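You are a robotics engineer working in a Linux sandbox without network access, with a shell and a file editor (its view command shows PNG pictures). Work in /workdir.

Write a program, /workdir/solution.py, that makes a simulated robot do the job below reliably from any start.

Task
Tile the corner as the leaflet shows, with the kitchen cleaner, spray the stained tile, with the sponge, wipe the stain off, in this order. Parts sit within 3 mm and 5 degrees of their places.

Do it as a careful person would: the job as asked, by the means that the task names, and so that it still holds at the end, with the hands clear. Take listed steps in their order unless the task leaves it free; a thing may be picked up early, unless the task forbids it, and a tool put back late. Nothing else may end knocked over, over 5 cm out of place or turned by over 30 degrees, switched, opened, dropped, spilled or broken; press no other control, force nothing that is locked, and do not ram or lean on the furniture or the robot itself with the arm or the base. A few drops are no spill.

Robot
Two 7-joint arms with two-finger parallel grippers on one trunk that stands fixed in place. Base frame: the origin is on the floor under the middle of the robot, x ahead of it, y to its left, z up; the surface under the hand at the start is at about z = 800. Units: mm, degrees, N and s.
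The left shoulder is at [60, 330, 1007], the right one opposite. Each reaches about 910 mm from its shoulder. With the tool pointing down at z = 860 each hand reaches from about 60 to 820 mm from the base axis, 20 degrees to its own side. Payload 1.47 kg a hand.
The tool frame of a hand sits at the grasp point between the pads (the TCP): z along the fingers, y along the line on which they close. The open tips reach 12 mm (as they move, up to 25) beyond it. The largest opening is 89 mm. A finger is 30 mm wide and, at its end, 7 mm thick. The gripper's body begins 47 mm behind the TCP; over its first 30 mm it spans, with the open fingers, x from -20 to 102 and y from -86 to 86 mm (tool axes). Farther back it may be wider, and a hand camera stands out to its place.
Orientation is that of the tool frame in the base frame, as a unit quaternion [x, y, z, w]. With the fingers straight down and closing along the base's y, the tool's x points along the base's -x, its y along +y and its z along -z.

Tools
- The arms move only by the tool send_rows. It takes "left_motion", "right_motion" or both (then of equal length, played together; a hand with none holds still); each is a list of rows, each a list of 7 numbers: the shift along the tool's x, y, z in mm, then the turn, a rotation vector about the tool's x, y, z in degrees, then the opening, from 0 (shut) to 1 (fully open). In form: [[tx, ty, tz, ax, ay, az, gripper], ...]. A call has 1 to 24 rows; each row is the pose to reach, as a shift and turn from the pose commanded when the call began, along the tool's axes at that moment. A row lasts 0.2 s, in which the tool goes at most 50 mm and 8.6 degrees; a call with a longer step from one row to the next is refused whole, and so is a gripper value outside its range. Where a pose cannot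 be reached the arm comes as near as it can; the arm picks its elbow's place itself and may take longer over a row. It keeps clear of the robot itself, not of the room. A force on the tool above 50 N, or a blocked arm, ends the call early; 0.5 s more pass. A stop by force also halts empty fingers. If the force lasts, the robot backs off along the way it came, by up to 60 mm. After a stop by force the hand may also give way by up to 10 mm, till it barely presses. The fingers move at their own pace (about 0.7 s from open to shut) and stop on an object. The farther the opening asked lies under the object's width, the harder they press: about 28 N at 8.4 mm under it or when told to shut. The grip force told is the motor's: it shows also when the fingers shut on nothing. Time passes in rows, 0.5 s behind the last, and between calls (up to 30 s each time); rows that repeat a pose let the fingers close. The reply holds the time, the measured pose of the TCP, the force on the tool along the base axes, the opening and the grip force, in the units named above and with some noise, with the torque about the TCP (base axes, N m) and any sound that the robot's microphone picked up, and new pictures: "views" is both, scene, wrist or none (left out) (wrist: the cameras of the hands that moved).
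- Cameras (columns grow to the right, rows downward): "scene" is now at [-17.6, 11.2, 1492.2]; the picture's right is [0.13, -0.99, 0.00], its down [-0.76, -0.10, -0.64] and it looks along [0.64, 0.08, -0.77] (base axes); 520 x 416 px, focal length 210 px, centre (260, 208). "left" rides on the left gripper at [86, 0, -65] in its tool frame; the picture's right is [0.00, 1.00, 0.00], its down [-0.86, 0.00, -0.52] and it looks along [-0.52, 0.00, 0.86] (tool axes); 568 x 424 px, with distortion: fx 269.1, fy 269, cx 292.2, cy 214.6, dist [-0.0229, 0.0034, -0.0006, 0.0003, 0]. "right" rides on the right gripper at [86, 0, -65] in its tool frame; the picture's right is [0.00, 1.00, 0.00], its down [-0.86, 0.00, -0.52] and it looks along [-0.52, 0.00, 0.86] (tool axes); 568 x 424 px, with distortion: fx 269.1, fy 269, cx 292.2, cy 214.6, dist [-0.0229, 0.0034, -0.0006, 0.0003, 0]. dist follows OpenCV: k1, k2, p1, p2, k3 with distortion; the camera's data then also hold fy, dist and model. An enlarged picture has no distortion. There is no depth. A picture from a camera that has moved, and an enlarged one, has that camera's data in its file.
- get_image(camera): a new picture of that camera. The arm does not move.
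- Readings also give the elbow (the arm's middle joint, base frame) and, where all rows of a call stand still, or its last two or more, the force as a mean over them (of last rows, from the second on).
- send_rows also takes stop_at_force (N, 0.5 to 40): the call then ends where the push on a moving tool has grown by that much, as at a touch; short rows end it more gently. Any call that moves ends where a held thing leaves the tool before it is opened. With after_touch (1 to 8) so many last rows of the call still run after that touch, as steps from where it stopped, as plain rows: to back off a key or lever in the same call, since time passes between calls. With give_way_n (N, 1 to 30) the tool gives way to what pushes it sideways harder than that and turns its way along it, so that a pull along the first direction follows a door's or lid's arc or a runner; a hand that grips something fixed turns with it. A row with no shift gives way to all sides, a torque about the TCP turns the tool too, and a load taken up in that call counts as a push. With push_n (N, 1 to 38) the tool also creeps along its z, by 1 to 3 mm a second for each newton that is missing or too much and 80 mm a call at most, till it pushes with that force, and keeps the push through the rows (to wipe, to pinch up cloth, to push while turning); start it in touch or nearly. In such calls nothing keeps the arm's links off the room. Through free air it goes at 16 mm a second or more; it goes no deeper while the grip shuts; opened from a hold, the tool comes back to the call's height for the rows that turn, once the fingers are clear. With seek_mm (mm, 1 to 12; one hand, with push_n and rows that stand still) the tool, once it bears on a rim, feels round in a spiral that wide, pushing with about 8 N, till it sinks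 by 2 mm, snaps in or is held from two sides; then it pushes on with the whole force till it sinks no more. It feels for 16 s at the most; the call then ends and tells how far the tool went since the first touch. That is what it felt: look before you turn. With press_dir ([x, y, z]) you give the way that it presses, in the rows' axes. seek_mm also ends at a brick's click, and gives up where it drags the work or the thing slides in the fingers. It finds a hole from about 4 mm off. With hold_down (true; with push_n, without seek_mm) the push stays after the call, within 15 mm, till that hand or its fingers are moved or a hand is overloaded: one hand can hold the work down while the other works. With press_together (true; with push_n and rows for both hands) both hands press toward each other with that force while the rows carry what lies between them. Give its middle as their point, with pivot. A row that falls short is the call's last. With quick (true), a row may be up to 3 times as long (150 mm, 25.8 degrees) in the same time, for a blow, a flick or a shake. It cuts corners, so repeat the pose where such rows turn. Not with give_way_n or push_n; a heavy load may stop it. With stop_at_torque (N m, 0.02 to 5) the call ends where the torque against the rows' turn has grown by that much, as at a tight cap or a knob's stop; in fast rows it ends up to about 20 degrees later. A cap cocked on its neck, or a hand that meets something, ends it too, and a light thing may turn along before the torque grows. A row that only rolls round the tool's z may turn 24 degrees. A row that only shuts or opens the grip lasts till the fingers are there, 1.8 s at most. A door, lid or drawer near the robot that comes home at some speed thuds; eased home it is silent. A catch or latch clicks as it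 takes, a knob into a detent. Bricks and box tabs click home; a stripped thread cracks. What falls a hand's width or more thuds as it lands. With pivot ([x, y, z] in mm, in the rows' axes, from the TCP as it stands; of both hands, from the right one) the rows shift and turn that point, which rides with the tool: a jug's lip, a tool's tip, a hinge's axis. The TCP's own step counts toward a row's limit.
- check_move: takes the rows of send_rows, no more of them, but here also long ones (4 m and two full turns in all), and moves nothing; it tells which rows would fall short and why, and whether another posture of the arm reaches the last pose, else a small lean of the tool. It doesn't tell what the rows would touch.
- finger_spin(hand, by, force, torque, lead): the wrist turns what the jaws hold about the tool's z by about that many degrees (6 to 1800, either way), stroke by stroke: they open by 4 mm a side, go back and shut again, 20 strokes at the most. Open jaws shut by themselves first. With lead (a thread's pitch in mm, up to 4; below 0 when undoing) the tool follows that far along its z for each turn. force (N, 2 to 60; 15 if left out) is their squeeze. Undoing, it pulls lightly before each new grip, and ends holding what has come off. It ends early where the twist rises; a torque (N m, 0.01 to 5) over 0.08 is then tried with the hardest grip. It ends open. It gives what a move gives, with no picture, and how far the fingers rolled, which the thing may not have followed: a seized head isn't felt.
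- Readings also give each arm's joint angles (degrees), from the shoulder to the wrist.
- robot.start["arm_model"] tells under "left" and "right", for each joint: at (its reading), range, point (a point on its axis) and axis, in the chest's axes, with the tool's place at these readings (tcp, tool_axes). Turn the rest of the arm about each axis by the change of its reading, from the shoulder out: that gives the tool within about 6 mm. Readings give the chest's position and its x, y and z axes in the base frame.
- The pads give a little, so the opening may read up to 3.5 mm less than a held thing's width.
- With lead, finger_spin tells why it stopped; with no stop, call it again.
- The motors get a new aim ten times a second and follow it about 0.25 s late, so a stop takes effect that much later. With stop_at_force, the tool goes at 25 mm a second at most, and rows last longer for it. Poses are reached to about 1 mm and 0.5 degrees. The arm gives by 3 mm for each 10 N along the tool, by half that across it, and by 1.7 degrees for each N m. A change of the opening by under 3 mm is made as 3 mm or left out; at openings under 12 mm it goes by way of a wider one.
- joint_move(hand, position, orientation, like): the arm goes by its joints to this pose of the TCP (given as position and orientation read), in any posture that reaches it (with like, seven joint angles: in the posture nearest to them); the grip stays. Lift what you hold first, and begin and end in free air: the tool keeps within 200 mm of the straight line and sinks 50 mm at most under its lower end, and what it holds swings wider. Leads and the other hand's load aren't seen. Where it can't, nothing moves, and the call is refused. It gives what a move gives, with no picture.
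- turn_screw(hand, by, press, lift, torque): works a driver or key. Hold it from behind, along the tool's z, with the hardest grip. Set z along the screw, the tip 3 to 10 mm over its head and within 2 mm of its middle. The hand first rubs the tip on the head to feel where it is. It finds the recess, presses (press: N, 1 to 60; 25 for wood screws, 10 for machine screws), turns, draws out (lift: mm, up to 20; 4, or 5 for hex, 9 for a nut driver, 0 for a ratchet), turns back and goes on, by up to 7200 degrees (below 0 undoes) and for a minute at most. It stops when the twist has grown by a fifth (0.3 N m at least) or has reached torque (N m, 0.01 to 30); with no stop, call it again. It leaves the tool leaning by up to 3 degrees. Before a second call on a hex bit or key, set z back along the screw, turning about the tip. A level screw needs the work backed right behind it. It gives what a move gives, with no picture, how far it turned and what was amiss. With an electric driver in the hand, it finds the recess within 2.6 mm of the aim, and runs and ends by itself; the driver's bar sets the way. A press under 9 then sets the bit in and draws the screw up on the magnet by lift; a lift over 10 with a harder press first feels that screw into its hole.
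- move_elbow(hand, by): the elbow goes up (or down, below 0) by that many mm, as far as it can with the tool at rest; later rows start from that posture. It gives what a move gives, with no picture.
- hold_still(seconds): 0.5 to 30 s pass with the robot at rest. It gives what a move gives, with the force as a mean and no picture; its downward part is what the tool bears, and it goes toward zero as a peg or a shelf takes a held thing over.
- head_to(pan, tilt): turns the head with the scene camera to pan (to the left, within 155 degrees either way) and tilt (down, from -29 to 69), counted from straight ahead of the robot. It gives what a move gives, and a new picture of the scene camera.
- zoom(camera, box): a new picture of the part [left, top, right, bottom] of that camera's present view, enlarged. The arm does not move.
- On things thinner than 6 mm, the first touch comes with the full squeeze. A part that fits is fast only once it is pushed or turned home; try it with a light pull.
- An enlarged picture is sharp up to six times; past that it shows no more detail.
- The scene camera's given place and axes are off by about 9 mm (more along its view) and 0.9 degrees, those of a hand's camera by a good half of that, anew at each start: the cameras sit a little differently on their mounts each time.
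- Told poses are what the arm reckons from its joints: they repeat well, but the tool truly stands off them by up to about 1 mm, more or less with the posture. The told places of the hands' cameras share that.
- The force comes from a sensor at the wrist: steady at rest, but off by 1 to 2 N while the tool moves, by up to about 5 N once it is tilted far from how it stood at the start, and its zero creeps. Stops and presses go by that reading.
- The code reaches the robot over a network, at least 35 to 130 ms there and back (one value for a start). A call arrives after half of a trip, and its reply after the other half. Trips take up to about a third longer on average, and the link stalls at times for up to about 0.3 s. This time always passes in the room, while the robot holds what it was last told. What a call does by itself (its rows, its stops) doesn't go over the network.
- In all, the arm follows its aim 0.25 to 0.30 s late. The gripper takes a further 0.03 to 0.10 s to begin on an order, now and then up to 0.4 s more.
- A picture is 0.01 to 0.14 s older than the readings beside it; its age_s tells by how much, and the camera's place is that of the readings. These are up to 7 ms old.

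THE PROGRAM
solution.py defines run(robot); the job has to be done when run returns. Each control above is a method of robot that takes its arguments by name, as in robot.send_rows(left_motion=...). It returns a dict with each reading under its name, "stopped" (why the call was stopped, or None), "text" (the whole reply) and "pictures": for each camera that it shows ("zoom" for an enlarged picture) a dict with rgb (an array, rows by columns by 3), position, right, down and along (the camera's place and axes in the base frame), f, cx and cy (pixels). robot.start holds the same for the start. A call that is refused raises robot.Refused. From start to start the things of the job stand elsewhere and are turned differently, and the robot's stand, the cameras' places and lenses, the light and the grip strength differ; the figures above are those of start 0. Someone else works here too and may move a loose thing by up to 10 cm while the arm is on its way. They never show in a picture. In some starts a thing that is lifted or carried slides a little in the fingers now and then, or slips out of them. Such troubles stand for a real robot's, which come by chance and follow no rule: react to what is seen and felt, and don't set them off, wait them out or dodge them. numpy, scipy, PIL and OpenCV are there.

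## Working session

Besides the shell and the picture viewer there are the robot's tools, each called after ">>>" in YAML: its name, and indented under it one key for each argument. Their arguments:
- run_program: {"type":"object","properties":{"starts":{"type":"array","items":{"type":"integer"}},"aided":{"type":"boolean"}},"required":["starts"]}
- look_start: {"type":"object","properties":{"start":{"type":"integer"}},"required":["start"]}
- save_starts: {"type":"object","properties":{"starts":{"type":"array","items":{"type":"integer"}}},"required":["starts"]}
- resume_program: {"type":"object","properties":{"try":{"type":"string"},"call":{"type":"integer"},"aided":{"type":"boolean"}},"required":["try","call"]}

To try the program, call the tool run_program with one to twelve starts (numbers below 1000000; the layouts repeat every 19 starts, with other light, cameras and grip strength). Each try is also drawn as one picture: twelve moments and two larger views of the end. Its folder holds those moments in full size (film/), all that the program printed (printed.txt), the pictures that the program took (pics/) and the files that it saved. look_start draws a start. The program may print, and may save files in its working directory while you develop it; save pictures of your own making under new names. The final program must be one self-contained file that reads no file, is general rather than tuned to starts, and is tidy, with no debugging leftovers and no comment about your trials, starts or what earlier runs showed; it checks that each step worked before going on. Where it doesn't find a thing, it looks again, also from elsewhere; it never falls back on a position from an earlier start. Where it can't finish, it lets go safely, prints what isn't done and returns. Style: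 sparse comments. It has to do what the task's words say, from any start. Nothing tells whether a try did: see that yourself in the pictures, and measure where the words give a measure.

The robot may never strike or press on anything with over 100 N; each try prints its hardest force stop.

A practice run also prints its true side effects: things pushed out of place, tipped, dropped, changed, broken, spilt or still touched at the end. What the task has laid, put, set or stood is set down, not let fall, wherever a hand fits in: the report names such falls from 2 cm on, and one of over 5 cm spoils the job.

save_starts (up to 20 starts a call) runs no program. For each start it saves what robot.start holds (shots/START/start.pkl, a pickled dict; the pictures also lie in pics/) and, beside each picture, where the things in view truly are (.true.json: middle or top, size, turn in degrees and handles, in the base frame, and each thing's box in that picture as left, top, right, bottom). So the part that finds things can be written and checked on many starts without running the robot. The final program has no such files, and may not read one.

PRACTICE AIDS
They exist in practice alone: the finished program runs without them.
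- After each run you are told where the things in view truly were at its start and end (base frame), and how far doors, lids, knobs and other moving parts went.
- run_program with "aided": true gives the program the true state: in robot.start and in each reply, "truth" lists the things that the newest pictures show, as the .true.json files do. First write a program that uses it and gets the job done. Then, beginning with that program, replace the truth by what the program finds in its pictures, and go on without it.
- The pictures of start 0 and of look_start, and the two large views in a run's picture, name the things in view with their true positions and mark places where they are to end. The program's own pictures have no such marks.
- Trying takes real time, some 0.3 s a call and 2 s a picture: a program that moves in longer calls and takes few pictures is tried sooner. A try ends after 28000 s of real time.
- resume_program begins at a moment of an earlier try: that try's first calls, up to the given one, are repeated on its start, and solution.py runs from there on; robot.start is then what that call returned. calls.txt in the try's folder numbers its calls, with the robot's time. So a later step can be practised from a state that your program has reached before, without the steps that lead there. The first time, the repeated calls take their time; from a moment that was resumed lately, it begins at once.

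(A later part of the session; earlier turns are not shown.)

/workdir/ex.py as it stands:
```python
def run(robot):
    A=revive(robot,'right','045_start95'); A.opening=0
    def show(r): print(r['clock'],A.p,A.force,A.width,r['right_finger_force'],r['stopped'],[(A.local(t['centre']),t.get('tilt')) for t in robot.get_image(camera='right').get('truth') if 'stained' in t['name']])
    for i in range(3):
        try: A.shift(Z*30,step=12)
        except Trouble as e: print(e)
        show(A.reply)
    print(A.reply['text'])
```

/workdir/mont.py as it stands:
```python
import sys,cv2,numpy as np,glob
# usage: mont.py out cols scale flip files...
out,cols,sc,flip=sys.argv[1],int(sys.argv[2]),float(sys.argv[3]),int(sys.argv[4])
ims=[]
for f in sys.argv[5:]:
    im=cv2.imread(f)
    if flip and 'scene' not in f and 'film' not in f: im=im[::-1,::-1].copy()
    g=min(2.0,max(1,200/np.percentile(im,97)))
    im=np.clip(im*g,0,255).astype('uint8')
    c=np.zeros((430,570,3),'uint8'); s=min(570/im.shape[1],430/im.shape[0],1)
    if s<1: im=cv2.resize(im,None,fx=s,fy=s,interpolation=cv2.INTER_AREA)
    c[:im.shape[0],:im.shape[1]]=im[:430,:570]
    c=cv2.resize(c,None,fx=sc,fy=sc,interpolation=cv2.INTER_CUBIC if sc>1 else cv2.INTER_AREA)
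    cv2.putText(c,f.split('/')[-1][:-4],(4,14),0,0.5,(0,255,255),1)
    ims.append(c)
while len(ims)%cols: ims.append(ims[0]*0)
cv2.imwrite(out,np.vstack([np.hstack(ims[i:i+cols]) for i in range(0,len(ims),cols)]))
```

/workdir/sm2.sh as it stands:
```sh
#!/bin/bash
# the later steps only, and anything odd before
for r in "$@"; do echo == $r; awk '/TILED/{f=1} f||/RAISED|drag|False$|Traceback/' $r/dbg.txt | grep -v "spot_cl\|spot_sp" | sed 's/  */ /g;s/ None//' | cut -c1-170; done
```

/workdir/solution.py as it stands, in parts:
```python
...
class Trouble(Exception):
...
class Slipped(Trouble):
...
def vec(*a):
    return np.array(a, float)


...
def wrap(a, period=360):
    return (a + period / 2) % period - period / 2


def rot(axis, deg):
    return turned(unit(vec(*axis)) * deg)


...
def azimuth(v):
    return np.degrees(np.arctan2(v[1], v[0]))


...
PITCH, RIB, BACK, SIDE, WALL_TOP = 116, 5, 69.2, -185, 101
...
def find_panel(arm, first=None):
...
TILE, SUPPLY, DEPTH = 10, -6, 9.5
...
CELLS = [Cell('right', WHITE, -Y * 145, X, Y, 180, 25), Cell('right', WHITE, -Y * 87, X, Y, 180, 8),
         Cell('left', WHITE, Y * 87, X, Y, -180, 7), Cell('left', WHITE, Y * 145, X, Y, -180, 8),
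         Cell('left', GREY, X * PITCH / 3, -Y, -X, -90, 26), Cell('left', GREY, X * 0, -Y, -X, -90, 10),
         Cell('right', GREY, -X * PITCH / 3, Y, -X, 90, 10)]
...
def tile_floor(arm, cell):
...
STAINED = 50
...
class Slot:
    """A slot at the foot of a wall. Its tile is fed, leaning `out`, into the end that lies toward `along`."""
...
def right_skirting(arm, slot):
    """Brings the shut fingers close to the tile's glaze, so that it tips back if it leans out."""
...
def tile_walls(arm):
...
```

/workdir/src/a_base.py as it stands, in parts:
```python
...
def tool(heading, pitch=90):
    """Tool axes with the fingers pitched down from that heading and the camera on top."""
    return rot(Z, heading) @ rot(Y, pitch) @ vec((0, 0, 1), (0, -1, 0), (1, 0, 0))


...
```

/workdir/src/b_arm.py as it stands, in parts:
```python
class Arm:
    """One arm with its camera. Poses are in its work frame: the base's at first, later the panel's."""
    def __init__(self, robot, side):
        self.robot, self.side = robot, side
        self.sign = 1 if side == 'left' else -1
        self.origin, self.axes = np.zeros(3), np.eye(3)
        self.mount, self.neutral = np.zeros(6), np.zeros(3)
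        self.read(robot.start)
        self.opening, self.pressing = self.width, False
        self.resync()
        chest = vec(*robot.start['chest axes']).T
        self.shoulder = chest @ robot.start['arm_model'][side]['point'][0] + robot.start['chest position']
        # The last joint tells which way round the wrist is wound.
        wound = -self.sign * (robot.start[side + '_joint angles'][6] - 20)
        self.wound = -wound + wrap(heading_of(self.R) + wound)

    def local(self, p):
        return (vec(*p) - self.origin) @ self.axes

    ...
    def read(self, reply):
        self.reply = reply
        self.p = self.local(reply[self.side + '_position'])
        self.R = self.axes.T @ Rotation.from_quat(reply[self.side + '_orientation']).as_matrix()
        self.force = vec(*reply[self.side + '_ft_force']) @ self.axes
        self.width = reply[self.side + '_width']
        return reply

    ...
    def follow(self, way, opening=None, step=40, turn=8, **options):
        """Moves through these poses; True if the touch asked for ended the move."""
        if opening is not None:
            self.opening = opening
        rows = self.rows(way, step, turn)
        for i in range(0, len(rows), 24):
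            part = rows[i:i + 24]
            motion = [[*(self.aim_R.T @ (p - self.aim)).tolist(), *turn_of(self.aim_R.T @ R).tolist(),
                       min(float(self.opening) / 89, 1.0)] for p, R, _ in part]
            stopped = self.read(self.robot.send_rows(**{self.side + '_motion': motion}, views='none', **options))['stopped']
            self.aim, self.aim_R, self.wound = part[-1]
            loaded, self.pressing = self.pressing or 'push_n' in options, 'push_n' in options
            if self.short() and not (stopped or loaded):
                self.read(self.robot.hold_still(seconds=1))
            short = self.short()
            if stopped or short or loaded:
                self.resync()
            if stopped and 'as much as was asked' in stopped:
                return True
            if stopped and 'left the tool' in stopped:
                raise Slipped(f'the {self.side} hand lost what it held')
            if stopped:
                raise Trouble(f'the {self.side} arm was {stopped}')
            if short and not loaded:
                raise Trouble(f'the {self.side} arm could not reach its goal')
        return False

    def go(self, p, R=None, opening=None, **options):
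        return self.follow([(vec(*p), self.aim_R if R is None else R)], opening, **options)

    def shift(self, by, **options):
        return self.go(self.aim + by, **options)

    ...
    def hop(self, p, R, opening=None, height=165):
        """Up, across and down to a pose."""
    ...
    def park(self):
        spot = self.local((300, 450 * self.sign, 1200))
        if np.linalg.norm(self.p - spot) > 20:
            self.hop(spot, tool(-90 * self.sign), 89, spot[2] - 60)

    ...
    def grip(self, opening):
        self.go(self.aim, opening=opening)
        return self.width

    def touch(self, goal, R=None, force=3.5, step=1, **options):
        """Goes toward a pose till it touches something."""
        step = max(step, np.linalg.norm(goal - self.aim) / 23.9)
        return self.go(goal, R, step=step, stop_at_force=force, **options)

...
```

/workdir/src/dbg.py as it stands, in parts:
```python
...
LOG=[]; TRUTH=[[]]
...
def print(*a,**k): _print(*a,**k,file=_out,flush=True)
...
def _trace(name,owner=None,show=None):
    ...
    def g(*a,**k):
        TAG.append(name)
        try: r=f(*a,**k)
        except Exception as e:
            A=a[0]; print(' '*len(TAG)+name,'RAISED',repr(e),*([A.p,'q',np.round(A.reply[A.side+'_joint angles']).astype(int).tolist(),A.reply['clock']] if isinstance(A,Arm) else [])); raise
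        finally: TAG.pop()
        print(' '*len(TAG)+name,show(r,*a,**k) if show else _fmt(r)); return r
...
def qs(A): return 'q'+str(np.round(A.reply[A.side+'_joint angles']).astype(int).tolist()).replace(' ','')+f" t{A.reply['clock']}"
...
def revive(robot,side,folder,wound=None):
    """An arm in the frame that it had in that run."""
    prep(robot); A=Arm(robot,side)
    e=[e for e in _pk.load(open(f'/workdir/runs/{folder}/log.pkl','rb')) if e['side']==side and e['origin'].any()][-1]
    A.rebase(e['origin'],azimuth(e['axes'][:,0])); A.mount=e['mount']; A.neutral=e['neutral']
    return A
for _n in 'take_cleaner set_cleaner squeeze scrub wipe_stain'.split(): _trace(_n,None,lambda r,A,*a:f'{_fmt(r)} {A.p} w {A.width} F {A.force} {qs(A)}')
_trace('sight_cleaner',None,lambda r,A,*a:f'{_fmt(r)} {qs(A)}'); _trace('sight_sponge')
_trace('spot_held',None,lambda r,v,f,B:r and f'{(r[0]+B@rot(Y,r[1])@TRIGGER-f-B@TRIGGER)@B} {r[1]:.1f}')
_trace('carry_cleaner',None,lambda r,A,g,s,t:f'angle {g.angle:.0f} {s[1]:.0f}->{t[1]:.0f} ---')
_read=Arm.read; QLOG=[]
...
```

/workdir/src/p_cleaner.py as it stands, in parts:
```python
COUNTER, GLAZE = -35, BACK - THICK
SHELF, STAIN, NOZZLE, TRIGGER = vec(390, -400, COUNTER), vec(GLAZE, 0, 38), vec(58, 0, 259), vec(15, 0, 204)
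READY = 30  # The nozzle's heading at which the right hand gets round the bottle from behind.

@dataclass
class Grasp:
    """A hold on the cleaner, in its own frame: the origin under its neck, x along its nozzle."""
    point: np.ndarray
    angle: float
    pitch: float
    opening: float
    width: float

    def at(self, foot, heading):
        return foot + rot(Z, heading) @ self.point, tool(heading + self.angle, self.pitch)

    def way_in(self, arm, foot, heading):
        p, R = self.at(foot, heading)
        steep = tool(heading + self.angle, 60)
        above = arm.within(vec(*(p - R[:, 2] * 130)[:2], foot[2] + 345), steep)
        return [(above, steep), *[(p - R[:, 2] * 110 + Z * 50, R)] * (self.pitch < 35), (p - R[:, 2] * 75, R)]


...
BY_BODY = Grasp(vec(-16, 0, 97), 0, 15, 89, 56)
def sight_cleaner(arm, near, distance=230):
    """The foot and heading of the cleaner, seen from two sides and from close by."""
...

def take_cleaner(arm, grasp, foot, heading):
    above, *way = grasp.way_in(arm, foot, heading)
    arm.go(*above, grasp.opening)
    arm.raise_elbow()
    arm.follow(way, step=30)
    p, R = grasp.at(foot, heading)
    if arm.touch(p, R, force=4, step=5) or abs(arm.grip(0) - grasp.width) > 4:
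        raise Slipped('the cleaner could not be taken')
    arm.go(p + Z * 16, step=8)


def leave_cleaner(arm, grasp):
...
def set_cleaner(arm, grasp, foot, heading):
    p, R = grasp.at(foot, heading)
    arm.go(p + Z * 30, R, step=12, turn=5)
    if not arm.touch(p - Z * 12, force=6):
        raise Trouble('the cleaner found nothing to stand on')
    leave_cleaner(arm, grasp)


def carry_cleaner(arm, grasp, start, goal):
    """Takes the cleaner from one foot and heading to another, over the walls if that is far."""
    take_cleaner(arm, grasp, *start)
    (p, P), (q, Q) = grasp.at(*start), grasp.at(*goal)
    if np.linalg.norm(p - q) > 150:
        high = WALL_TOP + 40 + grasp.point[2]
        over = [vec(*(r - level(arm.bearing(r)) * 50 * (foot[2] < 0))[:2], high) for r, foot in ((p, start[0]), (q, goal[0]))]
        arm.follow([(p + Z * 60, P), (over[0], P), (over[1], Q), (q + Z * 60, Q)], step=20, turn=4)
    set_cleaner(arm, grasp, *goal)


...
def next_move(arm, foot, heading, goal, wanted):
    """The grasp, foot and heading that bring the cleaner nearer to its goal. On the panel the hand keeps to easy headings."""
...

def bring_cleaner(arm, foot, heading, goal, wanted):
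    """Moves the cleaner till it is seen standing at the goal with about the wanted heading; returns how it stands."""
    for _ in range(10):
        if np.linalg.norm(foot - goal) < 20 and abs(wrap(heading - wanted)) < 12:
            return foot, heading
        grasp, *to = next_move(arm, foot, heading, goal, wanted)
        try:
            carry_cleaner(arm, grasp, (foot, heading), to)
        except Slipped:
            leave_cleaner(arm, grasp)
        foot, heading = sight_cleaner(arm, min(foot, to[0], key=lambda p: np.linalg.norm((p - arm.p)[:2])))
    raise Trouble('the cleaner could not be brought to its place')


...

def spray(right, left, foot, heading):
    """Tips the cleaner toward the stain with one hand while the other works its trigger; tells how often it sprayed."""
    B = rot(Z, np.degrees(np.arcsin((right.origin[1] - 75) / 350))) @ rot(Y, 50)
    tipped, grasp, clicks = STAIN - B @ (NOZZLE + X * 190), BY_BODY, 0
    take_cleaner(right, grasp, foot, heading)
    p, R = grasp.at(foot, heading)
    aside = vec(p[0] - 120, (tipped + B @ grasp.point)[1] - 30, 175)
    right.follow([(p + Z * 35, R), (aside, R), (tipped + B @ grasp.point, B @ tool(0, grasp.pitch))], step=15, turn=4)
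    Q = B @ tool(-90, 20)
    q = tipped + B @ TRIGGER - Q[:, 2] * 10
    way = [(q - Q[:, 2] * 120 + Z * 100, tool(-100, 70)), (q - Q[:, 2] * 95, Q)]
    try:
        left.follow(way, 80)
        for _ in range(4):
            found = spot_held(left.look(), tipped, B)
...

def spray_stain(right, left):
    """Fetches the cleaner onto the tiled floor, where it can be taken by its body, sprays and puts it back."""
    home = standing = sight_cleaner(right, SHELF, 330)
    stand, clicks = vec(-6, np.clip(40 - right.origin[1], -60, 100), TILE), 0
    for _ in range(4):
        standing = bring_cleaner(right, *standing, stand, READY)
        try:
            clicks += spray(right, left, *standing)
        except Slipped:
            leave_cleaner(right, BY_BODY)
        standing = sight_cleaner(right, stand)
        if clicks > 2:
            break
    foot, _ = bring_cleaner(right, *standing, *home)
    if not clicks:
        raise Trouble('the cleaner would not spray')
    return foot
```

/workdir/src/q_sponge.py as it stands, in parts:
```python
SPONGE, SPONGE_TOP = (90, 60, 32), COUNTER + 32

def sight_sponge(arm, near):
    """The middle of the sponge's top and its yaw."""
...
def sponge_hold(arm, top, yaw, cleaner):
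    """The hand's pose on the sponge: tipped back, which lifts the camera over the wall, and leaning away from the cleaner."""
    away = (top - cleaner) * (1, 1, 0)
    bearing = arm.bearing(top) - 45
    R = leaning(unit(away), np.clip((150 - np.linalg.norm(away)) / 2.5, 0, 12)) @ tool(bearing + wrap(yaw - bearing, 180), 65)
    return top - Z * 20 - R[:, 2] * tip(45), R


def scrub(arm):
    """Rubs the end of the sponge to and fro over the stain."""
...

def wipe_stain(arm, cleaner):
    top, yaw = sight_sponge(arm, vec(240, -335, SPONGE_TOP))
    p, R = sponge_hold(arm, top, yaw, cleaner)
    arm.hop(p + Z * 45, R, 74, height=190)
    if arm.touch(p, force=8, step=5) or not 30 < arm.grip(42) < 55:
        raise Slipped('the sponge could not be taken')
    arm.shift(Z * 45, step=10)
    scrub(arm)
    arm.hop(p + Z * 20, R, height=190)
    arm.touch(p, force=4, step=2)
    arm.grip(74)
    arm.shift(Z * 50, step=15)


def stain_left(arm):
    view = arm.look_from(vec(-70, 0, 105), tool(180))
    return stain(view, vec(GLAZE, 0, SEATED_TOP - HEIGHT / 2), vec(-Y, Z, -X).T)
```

```bash
cd /workdir; python3 - <<'EOF'
def sub(f,*pairs):
    s=open('src/'+f).read()
    for a,b in pairs:
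        assert s.count(a)==1,(f,a,s.count(a))
        s=s.replace(a,b)
    open('src/'+f,'w').write(s)
sub('b_arm.py',
("self.opening, self.pressing = self.width, False","self.opening, self.pressing, self.held = self.width, False, None"),
("""            if stopped and 'as much as was asked' in stopped:
                return True
            if stopped and 'left the tool' in stopped:
                raise Slipped(f'the {self.side} hand lost what it held')
""","""            lost = stopped and 'left the tool' in stopped
            if self.held and (lost and self.side + ' hand' in stopped or self.width < 3):
                self.held = None
                raise Slipped(f'the {self.side} hand lost what it held')
            if lost:
                return self.follow(way[-1:] if i else way, None, step, turn, **options)
            if stopped and 'as much as was asked' in stopped:
                return True
"""),
("""        self.go(self.aim, opening=opening)
        return self.width
""","""        self.held = None
        self.go(self.aim, opening=opening)
        if self.width > 3 and self.reply[self.side + '_finger_force'] > 3:
            self.held = self.aim, self.aim_R
        return self.width

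    def set_down(self, p, R):
        \"\"\"Carries what it holds over the walls to this pose and lets it go there.\"\"\"
        self.hop(p + Z * 20, R, height=p[2] + 160)
        self.touch(p, force=4, step=2)
        self.let_go()

    def let_go(self):
        self.grip(min(self.width + 30, 89))
        self.shift(-self.aim_R[:, 2] * 50, step=15)
"""))
sub('p_cleaner.py',
("""@dataclass
class Grasp:""","""@dataclass
class Thing:
    \"\"\"Where a thing was last seen, and where it was first taken from.\"\"\"
    p: np.ndarray
    yaw: float = 0
    home: tuple = None

    def taken(self):
        self.home = self.home or (self.p, self.yaw)

    def is_at(self, p, yaw, period=360):
        return np.linalg.norm(self.p - p) < 20 and abs(wrap(self.yaw - yaw, period)) < 12


@dataclass
class Grasp:"""),
("""def take_cleaner(arm, grasp, foot, heading):
    above, *way = grasp.way_in(arm, foot, heading)""","""def take_cleaner(arm, grasp, cleaner):
    above, *way = grasp.way_in(arm, cleaner.p, cleaner.yaw)"""),
("""    p, R = grasp.at(foot, heading)
    if arm.touch(p, R, force=4, step=5) or abs(arm.grip(0) - grasp.width) > 4:
        raise Slipped('the cleaner could not be taken')
""","""    p, R = grasp.at(cleaner.p, cleaner.yaw)
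    if arm.touch(p, R, force=4, step=5) or abs(arm.grip(0) - grasp.width) > 4:
        raise Slipped('the cleaner could not be taken')
    cleaner.taken()
"""),
("""def carry_cleaner(arm, grasp, start, goal):
    \"\"\"Takes the cleaner from one foot and heading to another, over the walls if that is far.\"\"\"
    take_cleaner(arm, grasp, *start)
    (p, P), (q, Q) = grasp.at(*start), grasp.at(*goal)""","""def carry_cleaner(arm, grasp, cleaner, goal):
    \"\"\"Takes the cleaner to another foot and heading, over the walls if that is far.\"\"\"
    take_cleaner(arm, grasp, cleaner)
    (p, P), (q, Q) = grasp.at(cleaner.p, cleaner.yaw), grasp.at(*goal)"""),
("((p, start[0]), (q, goal[0]))","((p, cleaner.p), (q, goal[0]))"),
("""def bring_cleaner(arm, foot, heading, goal, wanted):
    \"\"\"Moves the cleaner till it is seen standing at the goal with about the wanted heading; returns how it stands.\"\"\"
    for _ in range(10):
        if np.linalg.norm(foot - goal) < 20 and abs(wrap(heading - wanted)) < 12:
            return foot, heading
        grasp, *to = next_move(arm, foot, heading, goal, wanted)
        try:
            carry_cleaner(arm, grasp, (foot, heading), to)
        except Slipped:
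            leave_cleaner(arm, grasp)
        foot, heading = sight_cleaner(arm, min(foot, to[0], key=lambda p: np.linalg.norm((p - arm.p)[:2])))
""","""def bring_cleaner(arm, cleaner, goal, wanted):
    \"\"\"Moves the cleaner till it is seen standing at the goal with about the wanted heading.\"\"\"
    for _ in range(10):
        if cleaner.is_at(goal, wanted):
            return
        grasp, *to = next_move(arm, cleaner.p, cleaner.yaw, goal, wanted)
        try:
            carry_cleaner(arm, grasp, cleaner, to)
            near = to[0]
        except Slipped:
            near = min(cleaner.p, to[0], key=lambda p: np.linalg.norm((p - arm.p)[:2]))
            leave_cleaner(arm, grasp)
        cleaner.p, cleaner.yaw = sight_cleaner(arm, near)
"""),
("def spray(right, left, foot, heading):","def spray(right, left, cleaner):"),
("""    take_cleaner(right, grasp, foot, heading)
    p, R = grasp.at(foot, heading)
    aside""","""    take_cleaner(right, grasp, cleaner)
    p, R = grasp.at(cleaner.p, cleaner.yaw)
    aside"""),
("""        p, R = grasp.at(foot, heading)
        right.follow([(aside, R), (p + Z * 35, R)], step=15, turn=4)
        set_cleaner(right, grasp, foot, heading)""","""        p, R = grasp.at(cleaner.p, cleaner.yaw)
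        right.follow([(aside, R), (p + Z * 35, R)], step=15, turn=4)
        set_cleaner(right, grasp, cleaner.p, cleaner.yaw)"""))
s=open('src/p_cleaner.py').read()
s=s[:s.index('def spray_stain')]+'''def spray_stain(right, left, cleaner):
    """Fetches the cleaner onto the tiled floor, where it can be taken by its body, sprays and puts it back."""
    cleaner.p, cleaner.yaw = sight_cleaner(right, cleaner.p, 330)
    stand, clicks = vec(-6, np.clip(40 - right.origin[1], -60, 100), TILE), 0
    for _ in range(4):
        bring_cleaner(right, cleaner, stand, READY)
        try:
            clicks += spray(right, left, cleaner)
        except Slipped:
            leave_cleaner(right, BY_BODY)
        cleaner.p, cleaner.yaw = sight_cleaner(right, stand)
        if clicks > 2:
            break
    bring_cleaner(right, cleaner, *cleaner.home)
    if not clicks:
        raise Trouble('the cleaner would not spray')


'''
open('src/p_cleaner.py','w').write(s)
s=open('src/q_sponge.py').read()
a=s.index('def wipe_stain'); b=s.index('def stain_left')
s=s[:a]+'''def wipe_stain(arm, sponge, cleaner):
    """Takes the sponge, scrubs the stain and lays the sponge back, till it is seen lying there."""
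    near, wiped = sponge.p, False
    for _ in range(7):
        sponge.p, sponge.yaw = sight_sponge(arm, near)
        if wiped and sponge.is_at(*sponge.home, 180):
            return
        p, R = sponge_hold(arm, sponge.p, sponge.yaw, cleaner.p)
        try:
            arm.hop(p + Z * 45, R, 74, height=190)
            if arm.touch(p, force=8, step=5) or not (arm.grip(42) and arm.held):
                raise Slipped('the sponge could not be taken')
            sponge.taken()
            arm.shift(Z * 45, step=10)
            if not wiped:
                scrub(arm)
                wiped = True
            near, yaw = sponge.home
            turn = rot(Z, wrap(yaw - sponge.yaw, 180))
            arm.set_down(near + turn @ (p - sponge.p), turn @ R)
        except Slipped:
            near = vec(*arm.p[:2], (TILE if abs(arm.p[0]) < BACK and abs(arm.p[1]) < -SIDE else COUNTER) + SPONGE[2])
            arm.let_go()
    raise Trouble('the sponge could not be handled')


'''+s[b:]
s=s.replace("SPONGE, SPONGE_TOP = (90, 60, 32), COUNTER + 32","SPONGE = 90, 60, 32")
s+='''def clean_tile(right, left):
    cleaner, sponge = Thing(SHELF), Thing(vec(240, -335, COUNTER + SPONGE[2]))
    for _ in range(3):
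        spray_stain(right, left, cleaner)
        wipe_stain(right, sponge, cleaner)
        right_skirting(right, Slot(vec(BACK, 0, RIB), -X, Y))
        if stain_left(right) < STAINED:
            return
    raise Trouble('the stain would not come off')


'''
open('src/q_sponge.py','w').write(s)
open('src/z_run.py','w').write('''def find_work(right, left):
    right.park()
    find_panel(left)
    left.park()
    find_panel(right, (left.origin, azimuth(left.axes[:, 0])))


def tile_floors(right, left):
    for cell in CELLS:
        arm, other = (right, left) if cell.hand == 'right' else (left, right)
        other.park()
        tile_floor(arm, cell)


def run(robot):
    right, left = Arm(robot, 'right'), Arm(robot, 'left')
    steps = [('finding the panel', lambda: find_work(right, left)), ('tiling the floor', lambda: tile_floors(right, left)),
             ('setting the skirting', lambda: tile_walls(right)), ('spraying and wiping the stain', lambda: clean_tile(right, left))]
    try:
        while steps:
            steps[0][1]()
            steps.pop(0)
    except (Trouble, robot.Refused) as trouble:
        print(f'Not done: {", ".join(name for name, _ in steps)} ({trouble}).')
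    for arm in (left, right):
        try:
            if arm.held:
                arm.set_down(*arm.held)
            arm.park()
        except (Trouble, robot.Refused) as trouble:
            print(f'The {arm.side} hand could not be cleared ({trouble}).')
''')
EOF
sed -n '/^def scrub/,/^def wipe/p' src/q_sponge.py | head -3
cat > mk.sh <<'EOF'
#!/bin/bash
# experiment build: all parts + debug hooks + ex.py;  "final" builds the clean file
if [ "$1" = final ]; then cat src/[a-z]_*.py > solution.py; else cat src/[a-z]_*.py src/dbg.py ex.py > solution.py; fi
python3 -m py_compile solution.py && wc -l solution.py
EOF
cat > ex_all.py <<'EOF'
_run=run
for _n in 'tile_walls clean_tile find_work tile_floors spray_stain'.split(): _trace(_n,None,lambda r,A,*a,_n=_n:('TILED ' if _n=='tile_walls' else '')+qs(A))
def run(robot):
  try: _run(robot)
  except Exception as e:
    import traceback; print(traceback.format_exc()); _print('FAILED',repr(e))
  finally:
    _pk.dump(LOG,open('log.pkl','wb')); _pk.dump(QLOG,open('q.pkl','wb'))
EOF
python3 - <<'EOF'
s=open('src/dbg.py').read()
s=s.replace("f'angle {g.angle:.0f} {s[1]:.0f}->{t[1]:.0f} ---'","f'angle {g.angle:.0f} {s.yaw:.0f}->{t[1]:.0f} ---'")
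s=s.replace("w {A.width} F {A.force} {qs(A)}')","w {A.width} {A.reply[A.side+\"_finger_force\"]} F {A.force} {qs(A)}')")
open('src/dbg.py','w').write(s)
EOF
cp ex_all.py ex.py; ./mk.sh; python3 -c "import solution" ; rm -f dbg.txt
```

```text
def scrub(arm):
    """Rubs the end of the sponge to and fro over the stain."""
    R = tool(0, 65)
1378 solution.py
```

```bash
cd /workdir; python3 - <<'EOF'
def sub(f,*pairs):
    s=open('src/'+f).read()
    for a,b in pairs:
        assert s.count(a)==1,(f,a,s.count(a))
        s=s.replace(a,b)
    open('src/'+f,'w').write(s)
sub('b_arm.py',("""        self.held = None
        self.go(self.aim, opening=opening)
        if self.width > 3 and""","""        self.held, closing = None, opening < self.width
        self.go(self.aim, opening=opening)
        if closing and self.width > 3 and"""))
sub('p_cleaner.py',("""        p, R = grasp.at(cleaner.p, cleaner.yaw)
        right.follow([(aside, R), (p + Z * 35, R)], step=15, turn=4)
        set_cleaner(right, grasp, cleaner.p, cleaner.yaw)""","""        if right.held:
            p, R = grasp.at(cleaner.p, cleaner.yaw)
            right.follow([(aside, R), (p + Z * 35, R)], step=15, turn=4)
            set_cleaner(right, grasp, cleaner.p, cleaner.yaw)"""))
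EOF
./mk.sh
```

```text
1379 solution.py
```

>>> run_program:
  starts: [114,115,118,122]
  aided: true

```text
start 114: the program ran to its end; ended at 548 s after 308 calls; force stops 0; side effects: none; picture: runs/052_start114/film.png
truly, at the start (base frame, mm): white floor tile middle [285.0, 435.0, 824.0], turned 0.0 degrees; white floor tile middle [258.0, 305.0, 824.0], turned -90.0 degrees; white floor tile middle [258.0, 11.0, 824.0], turned -90.0 degrees; white floor tile middle [258.0, -136.0, 824.0], turned -90.0 degrees; grey floor tile middle [432.0, 415.0, 824.0], turned 0.0 degrees; grey floor tile middle [432.0, 485.0, 824.0], turned 0.0 degrees; grey floor tile middle [258.0, 158.0, 824.0], turned -90.0 degrees; skirting tile middle [479.0, -136.0, 863.0], turned -90.0 degrees; stained tile middle [335.0, -136.0, 863.0], turned -90.0 degrees; skirting tile middle [383.0, -136.0, 863.0], turned -90.0 degrees; skirting tile middle [431.0, -136.0, 863.0], turned -90.0 degrees; kitchen cleaner middle [779.0, -245.0, 935.0], turned -78.0 degrees; sponge middle [586.0, -158.0, 816.0]; corner panel middle [406.0, 160.0, 873.0], turned -90.0 degrees; tiling board middle [355.0, 140.0, 816.0], turned -90.0 degrees; blue nozzle middle [728.0, 173.0, 1068.0], turned to 0.0 degrees (shut 0.0, open 90.0)
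truly, at the end (base frame, mm): white floor tile middle [400.0, 253.0, 840.0], turned -180.0 degrees; white floor tile middle [400.0, 311.0, 840.0], turned 180.0 degrees; white floor tile middle [400.0, 79.0, 840.0], turned 0.0 degrees; white floor tile middle [400.0, 21.0, 840.0], turned 0.0 degrees; grey floor tile middle [439.0, 166.0, 840.0], turned -90.0 degrees; grey floor tile middle [386.0, 376.0, 822.0], turned -5.0 degrees; grey floor tile middle [400.0, 166.0, 840.0], turned -90.0 degrees; skirting tile middle [479.0, -136.0, 863.0], turned -90.0 degrees; stained tile middle [335.0, -136.0, 863.0], turned -90.0 degrees; skirting tile middle [383.0, -136.0, 863.0], turned -90.0 degrees; skirting tile middle [431.0, -136.0, 863.0], turned -90.0 degrees; kitchen cleaner middle [779.0, -245.0, 935.0], turned -78.0 degrees; tiling leaflet middle [420.0, -475.0, 933.0], turned -110.0 degrees
truly, parts that move: blue nozzle turns from 0 (shut) to 90 (open) degrees: 0 at the start, 0 to 0 on the way, 0 at the end; blue trigger turns from 0 (shut) to 30 (open) degrees: -0 at the start, -0 to -0 on the way, -0 at the end; left double base unit door turns from 0 (shut) to 108 (open) degrees: 0 at the start, 0 to 0 on the way, 0 at the end

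start 115: the program ran to its end; ended at 938 s after 495 calls; force stops 0; side effects: none; picture: runs/052_start115/film.png
truly, at the start (base frame, mm): white floor tile middle [285.0, 285.0, 824.0], turned 0.0 degrees; white floor tile middle [258.0, 155.0, 824.0], turned -90.0 degrees; white floor tile middle [258.0, -139.0, 824.0], turned -90.0 degrees; white floor tile middle [258.0, -286.0, 824.0], turned -90.0 degrees; grey floor tile middle [432.0, 265.0, 824.0], turned 0.0 degrees; grey floor tile middle [432.0, 335.0, 824.0], turned 0.0 degrees; grey floor tile middle [258.0, 8.0, 824.0], turned -90.0 degrees; skirting tile middle [479.0, -286.0, 863.0], turned -90.0 degrees; stained tile middle [335.0, -286.0, 863.0], turned -90.0 degrees; skirting tile middle [383.0, -286.0, 863.0], turned -90.0 degrees; skirting tile middle [431.0, -286.0, 863.0], turned -90.0 degrees; kitchen cleaner middle [810.0, -401.0, 935.0], turned -3.0 degrees; sponge middle [621.0, -326.0, 816.0]; corner panel middle [406.0, 10.0, 873.0], turned -90.0 degrees; tiling board middle [355.0, -10.0, 816.0], turned -90.0 degrees; tiling leaflet middle [420.0, -625.0, 933.0], turned -110.0 degrees
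truly, at the end (base frame, mm): white floor tile middle [401.0, 103.0, 840.0], turned 180.0 degrees; white floor tile middle [401.0, 161.0, 840.0], turned 180.0 degrees; white floor tile middle [400.0, -71.0, 840.0], turned 0.0 degrees; white floor tile middle [400.0, -129.0, 840.0], turned 0.0 degrees; grey floor tile middle [401.0, 16.0, 840.0], turned -90.0 degrees; grey floor tile middle [439.0, 16.0, 840.0], turned -90.0 degrees; grey floor tile middle [362.0, 16.0, 840.0], turned -90.0 degrees; skirting tile middle [401.0, -165.0, 873.0], turned 180.0 degrees; stained tile middle [465.0, 16.0, 873.0], turned -90.0 degrees; skirting tile middle [465.0, 132.0, 873.0], turned -90.0 degrees; skirting tile middle [465.0, -100.0, 873.0], turned -90.0 degrees; kitchen cleaner middle [384.0, 119.0, 904.0], turned 103.0 degrees; sponge middle [621.0, -326.0, 816.0]
truly, parts that move: blue nozzle turns from 0 (shut) to 90 (open) degrees: 0 at the start, 0 to 0 on the way, 0 at the end; blue trigger turns from 0 (shut) to 30 (open) degrees: -0 at the start, -0 to -0 on the way, -0 at the end; left double base unit door turns from 0 (shut) to 108 (open) degrees: 0 at the start, 0 to 0 on the way, 0 at the end; kitchen cleaner trigger turns from 0 (shut) to 20 (open) degrees: -0 at the start, -0 to -0 on the way, -0 at the end; soap dispenser pump slides from 0 (shut) to 13 (open) mm: -0 at the start, -0 to -0 on the way, -0 at the end

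start 118: the program ran to its end; ended at 906 s after 479 calls; force stops 0; side effects: none; picture: runs/052_start118/film.png
truly, at the start (base frame, mm): white floor tile middle [285.0, 385.0, 824.0], turned 0.0 degrees; white floor tile middle [258.0, 255.0, 824.0], turned -90.0 degrees; white floor tile middle [258.0, -39.0, 824.0], turned -90.0 degrees; white floor tile middle [258.0, -186.0, 824.0], turned -90.0 degrees; grey floor tile middle [432.0, 365.0, 824.0], turned 0.0 degrees; grey floor tile middle [432.0, 435.0, 824.0], turned 0.0 degrees; grey floor tile middle [258.0, 108.0, 824.0], turned -90.0 degrees; skirting tile middle [479.0, -186.0, 863.0], turned -90.0 degrees; stained tile middle [335.0, -186.0, 863.0], turned -90.0 degrees; skirting tile middle [383.0, -186.0, 863.0], turned -90.0 degrees; skirting tile middle [431.0, -186.0, 863.0], turned -90.0 degrees; kitchen cleaner middle [838.0, -321.0, 935.0], turned -37.0 degrees; sponge middle [661.0, -200.0, 816.0]; corner panel middle [406.0, 110.0, 873.0], turned -90.0 degrees; tiling board middle [355.0, 90.0, 816.0], turned -90.0 degrees; spray head middle [721.0, 72.0, 945.0], turned -97.0 degrees
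truly, at the end (base frame, mm): white floor tile middle [400.0, 203.0, 840.0], turned 180.0 degrees; white floor tile middle [400.0, 260.0, 840.0], turned -180.0 degrees; white floor tile middle [400.0, 29.0, 840.0], turned 0.0 degrees; white floor tile middle [400.0, -29.0, 840.0], turned 0.0 degrees; grey floor tile middle [400.0, 116.0, 840.0], turned -90.0 degrees; grey floor tile middle [439.0, 116.0, 840.0], turned -90.0 degrees; grey floor tile middle [362.0, 116.0, 840.0], turned -90.0 degrees; skirting tile middle [400.0, -65.0, 873.0], turned 180.0 degrees; stained tile middle [465.0, 115.0, 873.0], turned -90.0 degrees; skirting tile middle [465.0, 232.0, 873.0], turned -90.0 degrees; skirting tile middle [465.0, 0.0, 873.0], turned -90.0 degrees; kitchen cleaner middle [397.0, 56.0, 980.0], turned -150.0 degrees; sponge middle [661.0, -200.0, 816.0]; corner panel middle [406.0, 110.0, 873.0], turned -90.0 degrees; kitchen cleaner trigger middle [429.0, 75.0, 1070.0], turned to -0.0 degrees (shut 0.0, open 20.0); tiling board middle [355.0, 90.0, 816.0], turned -90.0 degrees
truly, parts that move: left double base unit door turns from 0 (shut) to 108 (open) degrees: 0 at the start, 0 to 0 on the way, 0 at the end; top drawer slides from 0 (shut) to 475 (open) mm: 0 at the start, 0 to 0 on the way, 0 at the end; second drawer slides from 0 (shut) to 475 (open) mm: 0 at the start, 0 to 0 on the way, 0 at the end; soap dispenser pump slides from 0 (shut) to 13 (open) mm: -0 at the start, -0 to -0 on the way, -0 at the end; kitchen cleaner trigger turns from 0 (shut) to 20 (open) degrees: -0 at the start, -0 to 20 on the way, -0 at the end
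FAILED TypeError("can't multiply sequence by non-int of type 'numpy.bool'")

start 122: the program ran to its end; ended at 884 s after 460 calls; force stops 0; side effects: none; picture: runs/052_start122/film.png
truly, at the start (base frame, mm): white floor tile middle [335.0, 285.0, 824.0], turned 0.0 degrees; white floor tile middle [308.0, 155.0, 824.0], turned -90.0 degrees; white floor tile middle [308.0, -139.0, 824.0], turned -90.0 degrees; white floor tile middle [308.0, -286.0, 824.0], turned -90.0 degrees; grey floor tile middle [482.0, 265.0, 824.0], turned 0.0 degrees; grey floor tile middle [482.0, 335.0, 824.0], turned 0.0 degrees; grey floor tile middle [308.0, 8.0, 824.0], turned -90.0 degrees; skirting tile middle [529.0, -286.0, 863.0], turned -90.0 degrees; stained tile middle [385.0, -286.0, 863.0], turned -90.0 degrees; skirting tile middle [433.0, -286.0, 863.0], turned -90.0 degrees; skirting tile middle [481.0, -286.0, 863.0], turned -90.0 degrees; kitchen cleaner middle [838.0, -420.0, 935.0], turned -74.0 degrees; sponge middle [725.0, -333.0, 816.0]; corner panel middle [456.0, 10.0, 873.0], turned -90.0 degrees; tiling board middle [405.0, -10.0, 816.0], turned -90.0 degrees; tiling leaflet middle [469.0, -625.0, 933.0], turned -110.0 degrees
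truly, at the end (base frame, mm): white floor tile middle [451.0, 103.0, 840.0], turned -180.0 degrees; white floor tile middle [450.0, 161.0, 840.0], turned -180.0 degrees; white floor tile middle [450.0, -71.0, 840.0], turned 0.0 degrees; white floor tile middle [450.0, -129.0, 840.0], turned 0.0 degrees; grey floor tile middle [451.0, 16.0, 840.0], turned -90.0 degrees; grey floor tile middle [489.0, 16.0, 840.0], turned -90.0 degrees; grey floor tile middle [412.0, 16.0, 840.0], turned -90.0 degrees; skirting tile middle [450.0, -165.0, 873.0], turned 180.0 degrees; stained tile middle [515.0, 16.0, 873.0], turned -90.0 degrees; skirting tile middle [515.0, 132.0, 873.0], turned -90.0 degrees; skirting tile middle [515.0, -100.0, 873.0], turned -90.0 degrees; kitchen cleaner middle [434.0, 120.0, 904.0], turned 103.0 degrees; sponge middle [725.0, -333.0, 816.0]; tiling leaflet middle [469.0, -625.0, 933.0], turned -110.0 degrees
truly, parts that move: blue nozzle turns from 0 (shut) to 90 (open) degrees: 0 at the start, 0 to 0 on the way, 0 at the end; left double base unit door turns from 0 (shut) to 108 (open) degrees: 0 at the start, 0 to 0 on the way, 0 at the end; top drawer slides from 0 (shut) to 475 (open) mm: 0 at the start, 0 to 0 on the way, 0 at the end; second drawer slides from 0 (shut) to 475 (open) mm: 0 at the start, 0 to 0 on the way, 0 at the end; kitchen cleaner trigger turns from 0 (shut) to 20 (open) degrees: -0 at the start, -0 to -0 on the way, -0 at the end; soap dispenser pump slides from 0 (shut) to 13 (open) mm: -0 at the start, -0 to -0 on the way, -0 at the end
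```

```bash
cd /workdir; tail -42 runs/052_start114/dbg.txt | grep -v "probe [89]\." | sed 's/  */ /g' | cut -c1-170; ./sm2.sh runs/052_start{115,118,122} | grep -v "^ *File\|^ *try\|^ *return\|^ *steps\|\^\^"
```

```text
 probe -6.00 for [ 5.6 318.7 -8.3]
 feel False 0.3 pick_tile [ 6.4 318.3 8.6] w 35.6 q[-4,-6,-20,146,-3,40,-21] t329.8
 lay_tile RAISED Slipped('the left hand lost what it held') [-33.5 175.7 70. ] q [10, -29, -12, 154, -7, 54, -40] 333.8
 loose_tiles (([ 31.4 249.8 -7.8] 0.25))
 loose_tiles (([ 31.1 248.9 -7.3] 0.25))
 probe -5.90 for [ 6.1 248.8 -7.3]
 feel False -1.3 pick_tile [ 6.3 248.7 10.2] w 35.6 q[0,-10,-14,150,-4,40,-11] t358.4
 feel True -0.4 feel True -0.2 feel True 1.2 lay_tile q[18,-22,10,157,-32,29,-37] t376.5
 seat_tile True
 tile_floor [38.7 0. 0. ] ======
 loose_tiles (([-14.4 210.4 -11.1] 174.64))
 loose_tiles (([-17.5 209.9 -16. ] 174.53))
 probe -7.90 for [-42.3 212.3 -16. ]
 loose_tiles (([-142.8 -8. -10.1] 90.01) ([-15.3 205.8 -7.9] 176.14))
 loose_tiles (([-17.4 210. -17. ] 174.71))
 probe -7.80 for [-42.3 212.3 -17. ]
 loose_tiles (([-13.8 211.1 -7.7] 174.60))
 loose_tiles (([-17.1 209.9 -15.7] 174.65))
 probe -7.80 for [-42. 212.2 -15.7]
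 loose_tiles (([-142.6 -6.9 -11. ] 89.84))
 loose_tiles (([-142.1 -8.1 -7.8] 90.03) ([39.4 -3. 8.2] 90.17))
 loose_tiles (([-142.3 -7.6 -8.4] 90.04))
 probe -5.70 for [-142.3 17.4 -8.4]
 feel False 0.5 pick_tile [-142.7 17.2 8.5] w 35.6 q[36,-36,0,170,0,45,-54] t482.9
 feel True 1.0 feel True -0.5 feel True 0.0 lay_tile q[29,-19,-1,151,-15,44,-51] t499.1
 seat_tile True
 tile_floor [0. 0. 0.] ======
 loose_tiles ()
 loose_tiles ()
 loose_tiles ()
 loose_tiles (([-14.5 207.2 -7.1] 175.72))
 loose_tiles ()
 pick_tile RAISED Trouble('no floor tile for the next cell could be taken') [ -97.9 -213.6 237.2] q [-12, -17, 38, 114, 33, 97, -128] 541.3
 tile_floor RAISED Trouble('no floor tile for the next cell could be taken') [ -97.9 -213.6 237.2] q [-12, -17, 38, 114, 33, 97, -128] 541.3
 tile_floors RAISED Trouble('no floor tile for the next cell could be taken') [ -97.9 -213.6 237.2] q [-12, -17, 38, 114, 33, 97, -128] 541.3
Not done: tiling the floor, setting the skirting, spraying and wiping the stain (no floor tile for the next cell could be taken).
== runs/052_start115
 tile_walls TILED q[28,-2,14,115,-18,85,46] t777.4
 sight_cleaner ([ 413.5 -415.7 -35. ] 176.59) q[-1,6,-16,97,33,47,-52] t789.6
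 take_cleaner [ 406.2 -415.5 236.5] w 24.0 20.9 F [-0.3 0.1 -9.3] q[6,25,-14,90,20,16,-17] t802.8
 set_cleaner [ 69.2 -52.4 354.4] w 59.5 0.1 F [-1. 0.7 -0.3] q[22,18,-2,61,30,111,-105] t826.7
 carry_cleaner angle 180 177->-46 ---
 sight_cleaner ([-6.7 24.1 10. ] -45.43) q[28,-42,-3,132,29,63,-54] t832.5
 elbow +46 off [-0.4 -1.1 3.4]
 take_cleaner [-11.9 29.8 281.7] w 24.0 21.0 F [-0.5 0.7 -7.9] q[-89,-11,148,84,-23,94,104] t847.9
 set_cleaner [-69. -12.1 354.3] w 59.5 0.1 F [-0.4 0.7 -0.6] q[-93,31,160,117,-30,69,42] t862.1
 carry_cleaner angle 0 -45->30 ---
 sight_cleaner ([-6.2 23.6 10. ] 29.69) q[-72,74,141,131,-44,73,5] t865.4
 take_cleaner [-20.4 15.8 122.6] w 56.0 20.6 F [-0.1 0.8 -9.1] q[-81,17,138,154,-138,49,146] t879.8
 spot_held
 elbow +27 off [-1.2 -1.6 -0.5]
 set_cleaner [-130.5 -47.4 364.9] w 89.0 0.0 F [-0.7 1.1 -0.1] q[-107,39,175,122,-22,73,41] t918.3
 sight_cleaner RAISED Trouble('the right arm could not reach its goal') [-196. -183.8 425.9] q [-24, 65, 175, 118, -60, 139, 86] 935.5
 spray_stain RAISED Trouble('the right arm could not reach its goal') [-196. -183.8 425.9] q [-24, 65, 175, 118, -60, 139, 86] 935.5
 clean_tile RAISED Trouble('the right arm could not reach its goal') [-196. -183.8 425.9] q [-24, 65, 175, 118, -60, 139, 86] 935.5
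Not done: spraying and wiping the stain (the right arm could not reach its goal).
The right hand could not be cleared (the right arm could not reach its goal).
== runs/052_start118
 tile_walls TILED q[32,13,20,97,-19,92,56] t756.2
 sight_cleaner ([ 439.3 -437.8 -35. ] 142.61) q[-4,11,-7,91,32,48,-50] t768.0
 take_cleaner [ 432.9 -433.7 238.6] w 24.0 27.9 F [ 0.2 0.3 -8.2] q[24,40,-25,66,-27,43,60] t781.6
 set_cleaner [ 70.2 -136.2 356.2] w 59.6 0.0 F [-0.5 0.7 -0.8] q[39,22,-26,56,39,116,-108] t806.9
 carry_cleaner angle 180 143->-45 ---
 sight_cleaner ([ -3.5 -61.4 10. ] -44.63) q[52,-42,-16,132,14,56,-42] t812.6
 take_cleaner [ -9.8 -55.4 282. ] w 24.0 28.2 F [ 0.5 1.4 -7.8] q[25,17,48,80,-40,102,114] t827.0
 set_cleaner [-68.9 -96.7 354.9] w 59.6 0.0 F [-0.5 -0.1 -0.7] q[40,-27,14,116,-6,63,25] t840.7
 carry_cleaner angle 0 -45->30 ---
 sight_cleaner ([ -6.4 -62.8 10. ] 29.86) q[68,-47,-26,133,0,55,-30] t844.0
 take_cleaner [-20.7 -70.6 122.7] w 56.1 28.0 F [-1.1 -1. -8.5] q[70,-10,-11,151,-137,43,152] t858.6
 spot_held [ 0.7 -0. -0. ] 0.2
 squeeze 4 [-115.7 78.9 204.1] w 75.9 0.0 F [-0.1 -0.4 0.4] q[20,-38,-40,157,48,88,-71] t888.1
 set_cleaner RAISED TypeError("can't multiply sequence by non-int of type 'numpy.bool'") [-20.8 -69.9 107.1] q [68, -7, -9, 152, -139, 46, 156] 906.2
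 spray_stain RAISED TypeError("can't multiply sequence by non-int of type 'numpy.bool'") [-20.8 -69.9 107.1] q [68, -7, -9, 152, -139, 46, 156] 906.2
 clean_tile RAISED TypeError("can't multiply sequence by non-int of type 'numpy.bool'") [-20.8 -69.9 107.1] q [68, -7, -9, 152, -139, 46, 156] 906.2
Traceback (most recent call last):
TypeError: can't multiply sequence by non-int of type 'numpy.bool'

== runs/052_start122
 tile_walls TILED q[44,4,-7,107,-19,84,42] t719.3
 sight_cleaner ([ 389.4 -438.6 -35. ] 105.73) q[3,13,-24,90,37,50,-53] t732.7
 take_cleaner [ 377. -442.7 188.6] w 32.5 22.8 F [ 0.6 0.8 -9.2] q[2,35,-14,79,49,28,-53] t746.2
 set_cleaner [-111.9 -2.3 357.5] w 43.1 0.0 F [ 0.2 1.1 -0.5] q[32,-24,22,111,-11,68,42] t768.2
 carry_cleaner angle -95 106->109 ---
 sight_cleaner ([-4.7 23.2 10. ] 110.24) q[65,-42,-28,130,1,53,-31] t771.9
 take_cleaner [ -1.6 15.5 281.1] w 23.9 22.4 F [ 0.6 1.1 -8.9] q[83,7,-56,93,36,81,-88] t786.4
 set_cleaner [-68.2 -12. 355.1] w 59.5 0.1 F [ 0.2 0.6 -0.6] q[68,-23,-13,113,-19,63,29] t800.3
 carry_cleaner angle 0 110->30 ---
 sight_cleaner ([-6.7 24.2 10. ] 30.43) q[87,-53,-39,129,-22,57,-13] t803.8
 take_cleaner [-20.6 16.8 122.7] w 56.1 23.3 F [ 0.1 1. -8.5] q[45,-6,5,146,-149,38,160] t819.0
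 spot_held [ 143.3 -0. -105.8] -71.7
 set_cleaner RAISED Trouble('the cleaner found nothing to stand on') [-43.1 3.7 367.1] q [42, 7, 4, 70, -1, 100, 15] 868.3
 spray_stain RAISED Trouble('the cleaner found nothing to stand on') [-43.1 3.7 367.1] q [42, 7, 4, 70, -1, 100, 15] 868.3
 clean_tile RAISED Trouble('the cleaner found nothing to stand on') [-43.1 3.7 367.1] q [42, 7, 4, 70, -1, 100, 15] 868.3
Not done: spraying and wiping the stain (the cleaner found nothing to stand on).
```

```bash
cd /workdir; ls runs/052_start122/pics | tail -4; ls runs/052_start115/pics | grep left | tail -2;  ls runs/052_start118/pics | grep left | tail -2; awk '$2>815 && $2<870' runs/052_start122/calls.txt | tr '\n' ';' | sed 's/ s send_rows//g'; python3 mont.py v/a.png 3 0.8 0 $(for s in 122 115 118; do ls runs/052_start$s/pics/*left.png | tail -1; done)
```

```text
486_right.json
486_right.png
497_left.json
497_left.png
525_left.json
525_left.png
514_left.json
514_left.png
437 815.4;438 817.2;439 819.0;440 824.5;441 827.4;442 831.4;443 831.5 s get_image;444 837.8;445 844.0;446 845.8;447 847.4 s hold_still;448 850.1;449 852.5;450 858.0;451 861.9;452 862.7;453 868.3;
```

View /workdir/v/a.png

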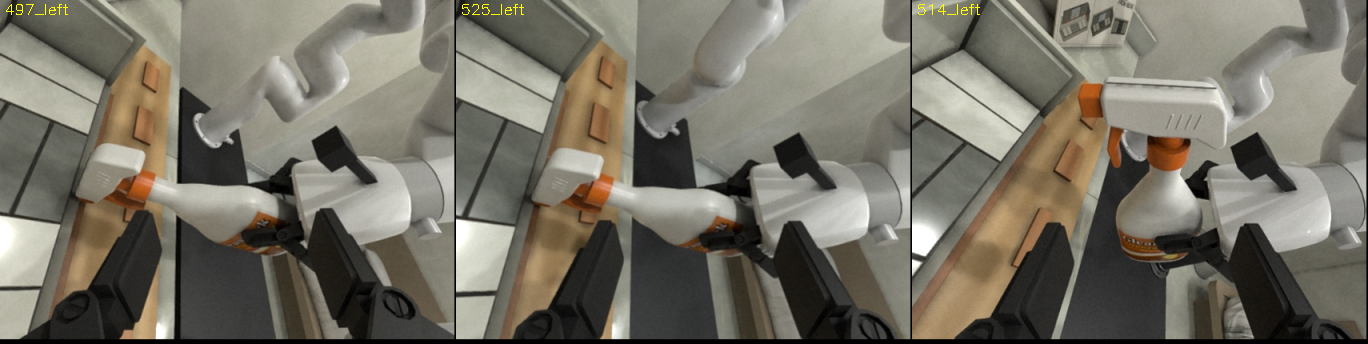

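```bash
cd /workdir; sed -i 's/\] \* (self.pitch < 35), /] * int(self.pitch < 35), /' src/p_cleaner.py; cat > ex.py <<'EOF'
def run(robot):
    A=revive(robot,'right','052_start122'); A.opening=0
    def show(tag):
        r=A.read(robot.hold_still(seconds=1)); M=vec(*r['right_moment'])@A.axes
        ts=[t for t in robot.get_image(camera='scene').get('truth') or [] if t['name']=='kitchen cleaner']
        print(tag,A.p,'F',A.force,'M',(M*1000),A.width,r['right_finger_force'],[(A.local(t['centre']),t.get('tilt')) for t in ts])
    show('up')
    foot,heading=vec(-6.7,24.2,10),30.43; grasp=BY_BODY
    B = rot(Z, np.degrees(np.arcsin((A.origin[1] - 75) / 350))) @ rot(Y, 50)
    tipped=STAIN - B @ (NOZZLE + X * 190)
    p,R=grasp.at(foot,heading); aside = vec(p[0] - 120, (tipped + B @ grasp.point)[1] - 30, 175)
    A.follow([(p + Z * 35, R), (aside, R)], step=15, turn=4); show('aside')
    h=azimuth(B[:,0]); print(h, tipped + B @ grasp.point)
    for a in (0,10,20,30,40,50):
        A.go(aside+(tipped + B @ grasp.point-aside)*a/50, tool(h,15+a),step=10,turn=3); show(a)
EOF
./mk.sh
```

```text
1386 solution.py
```

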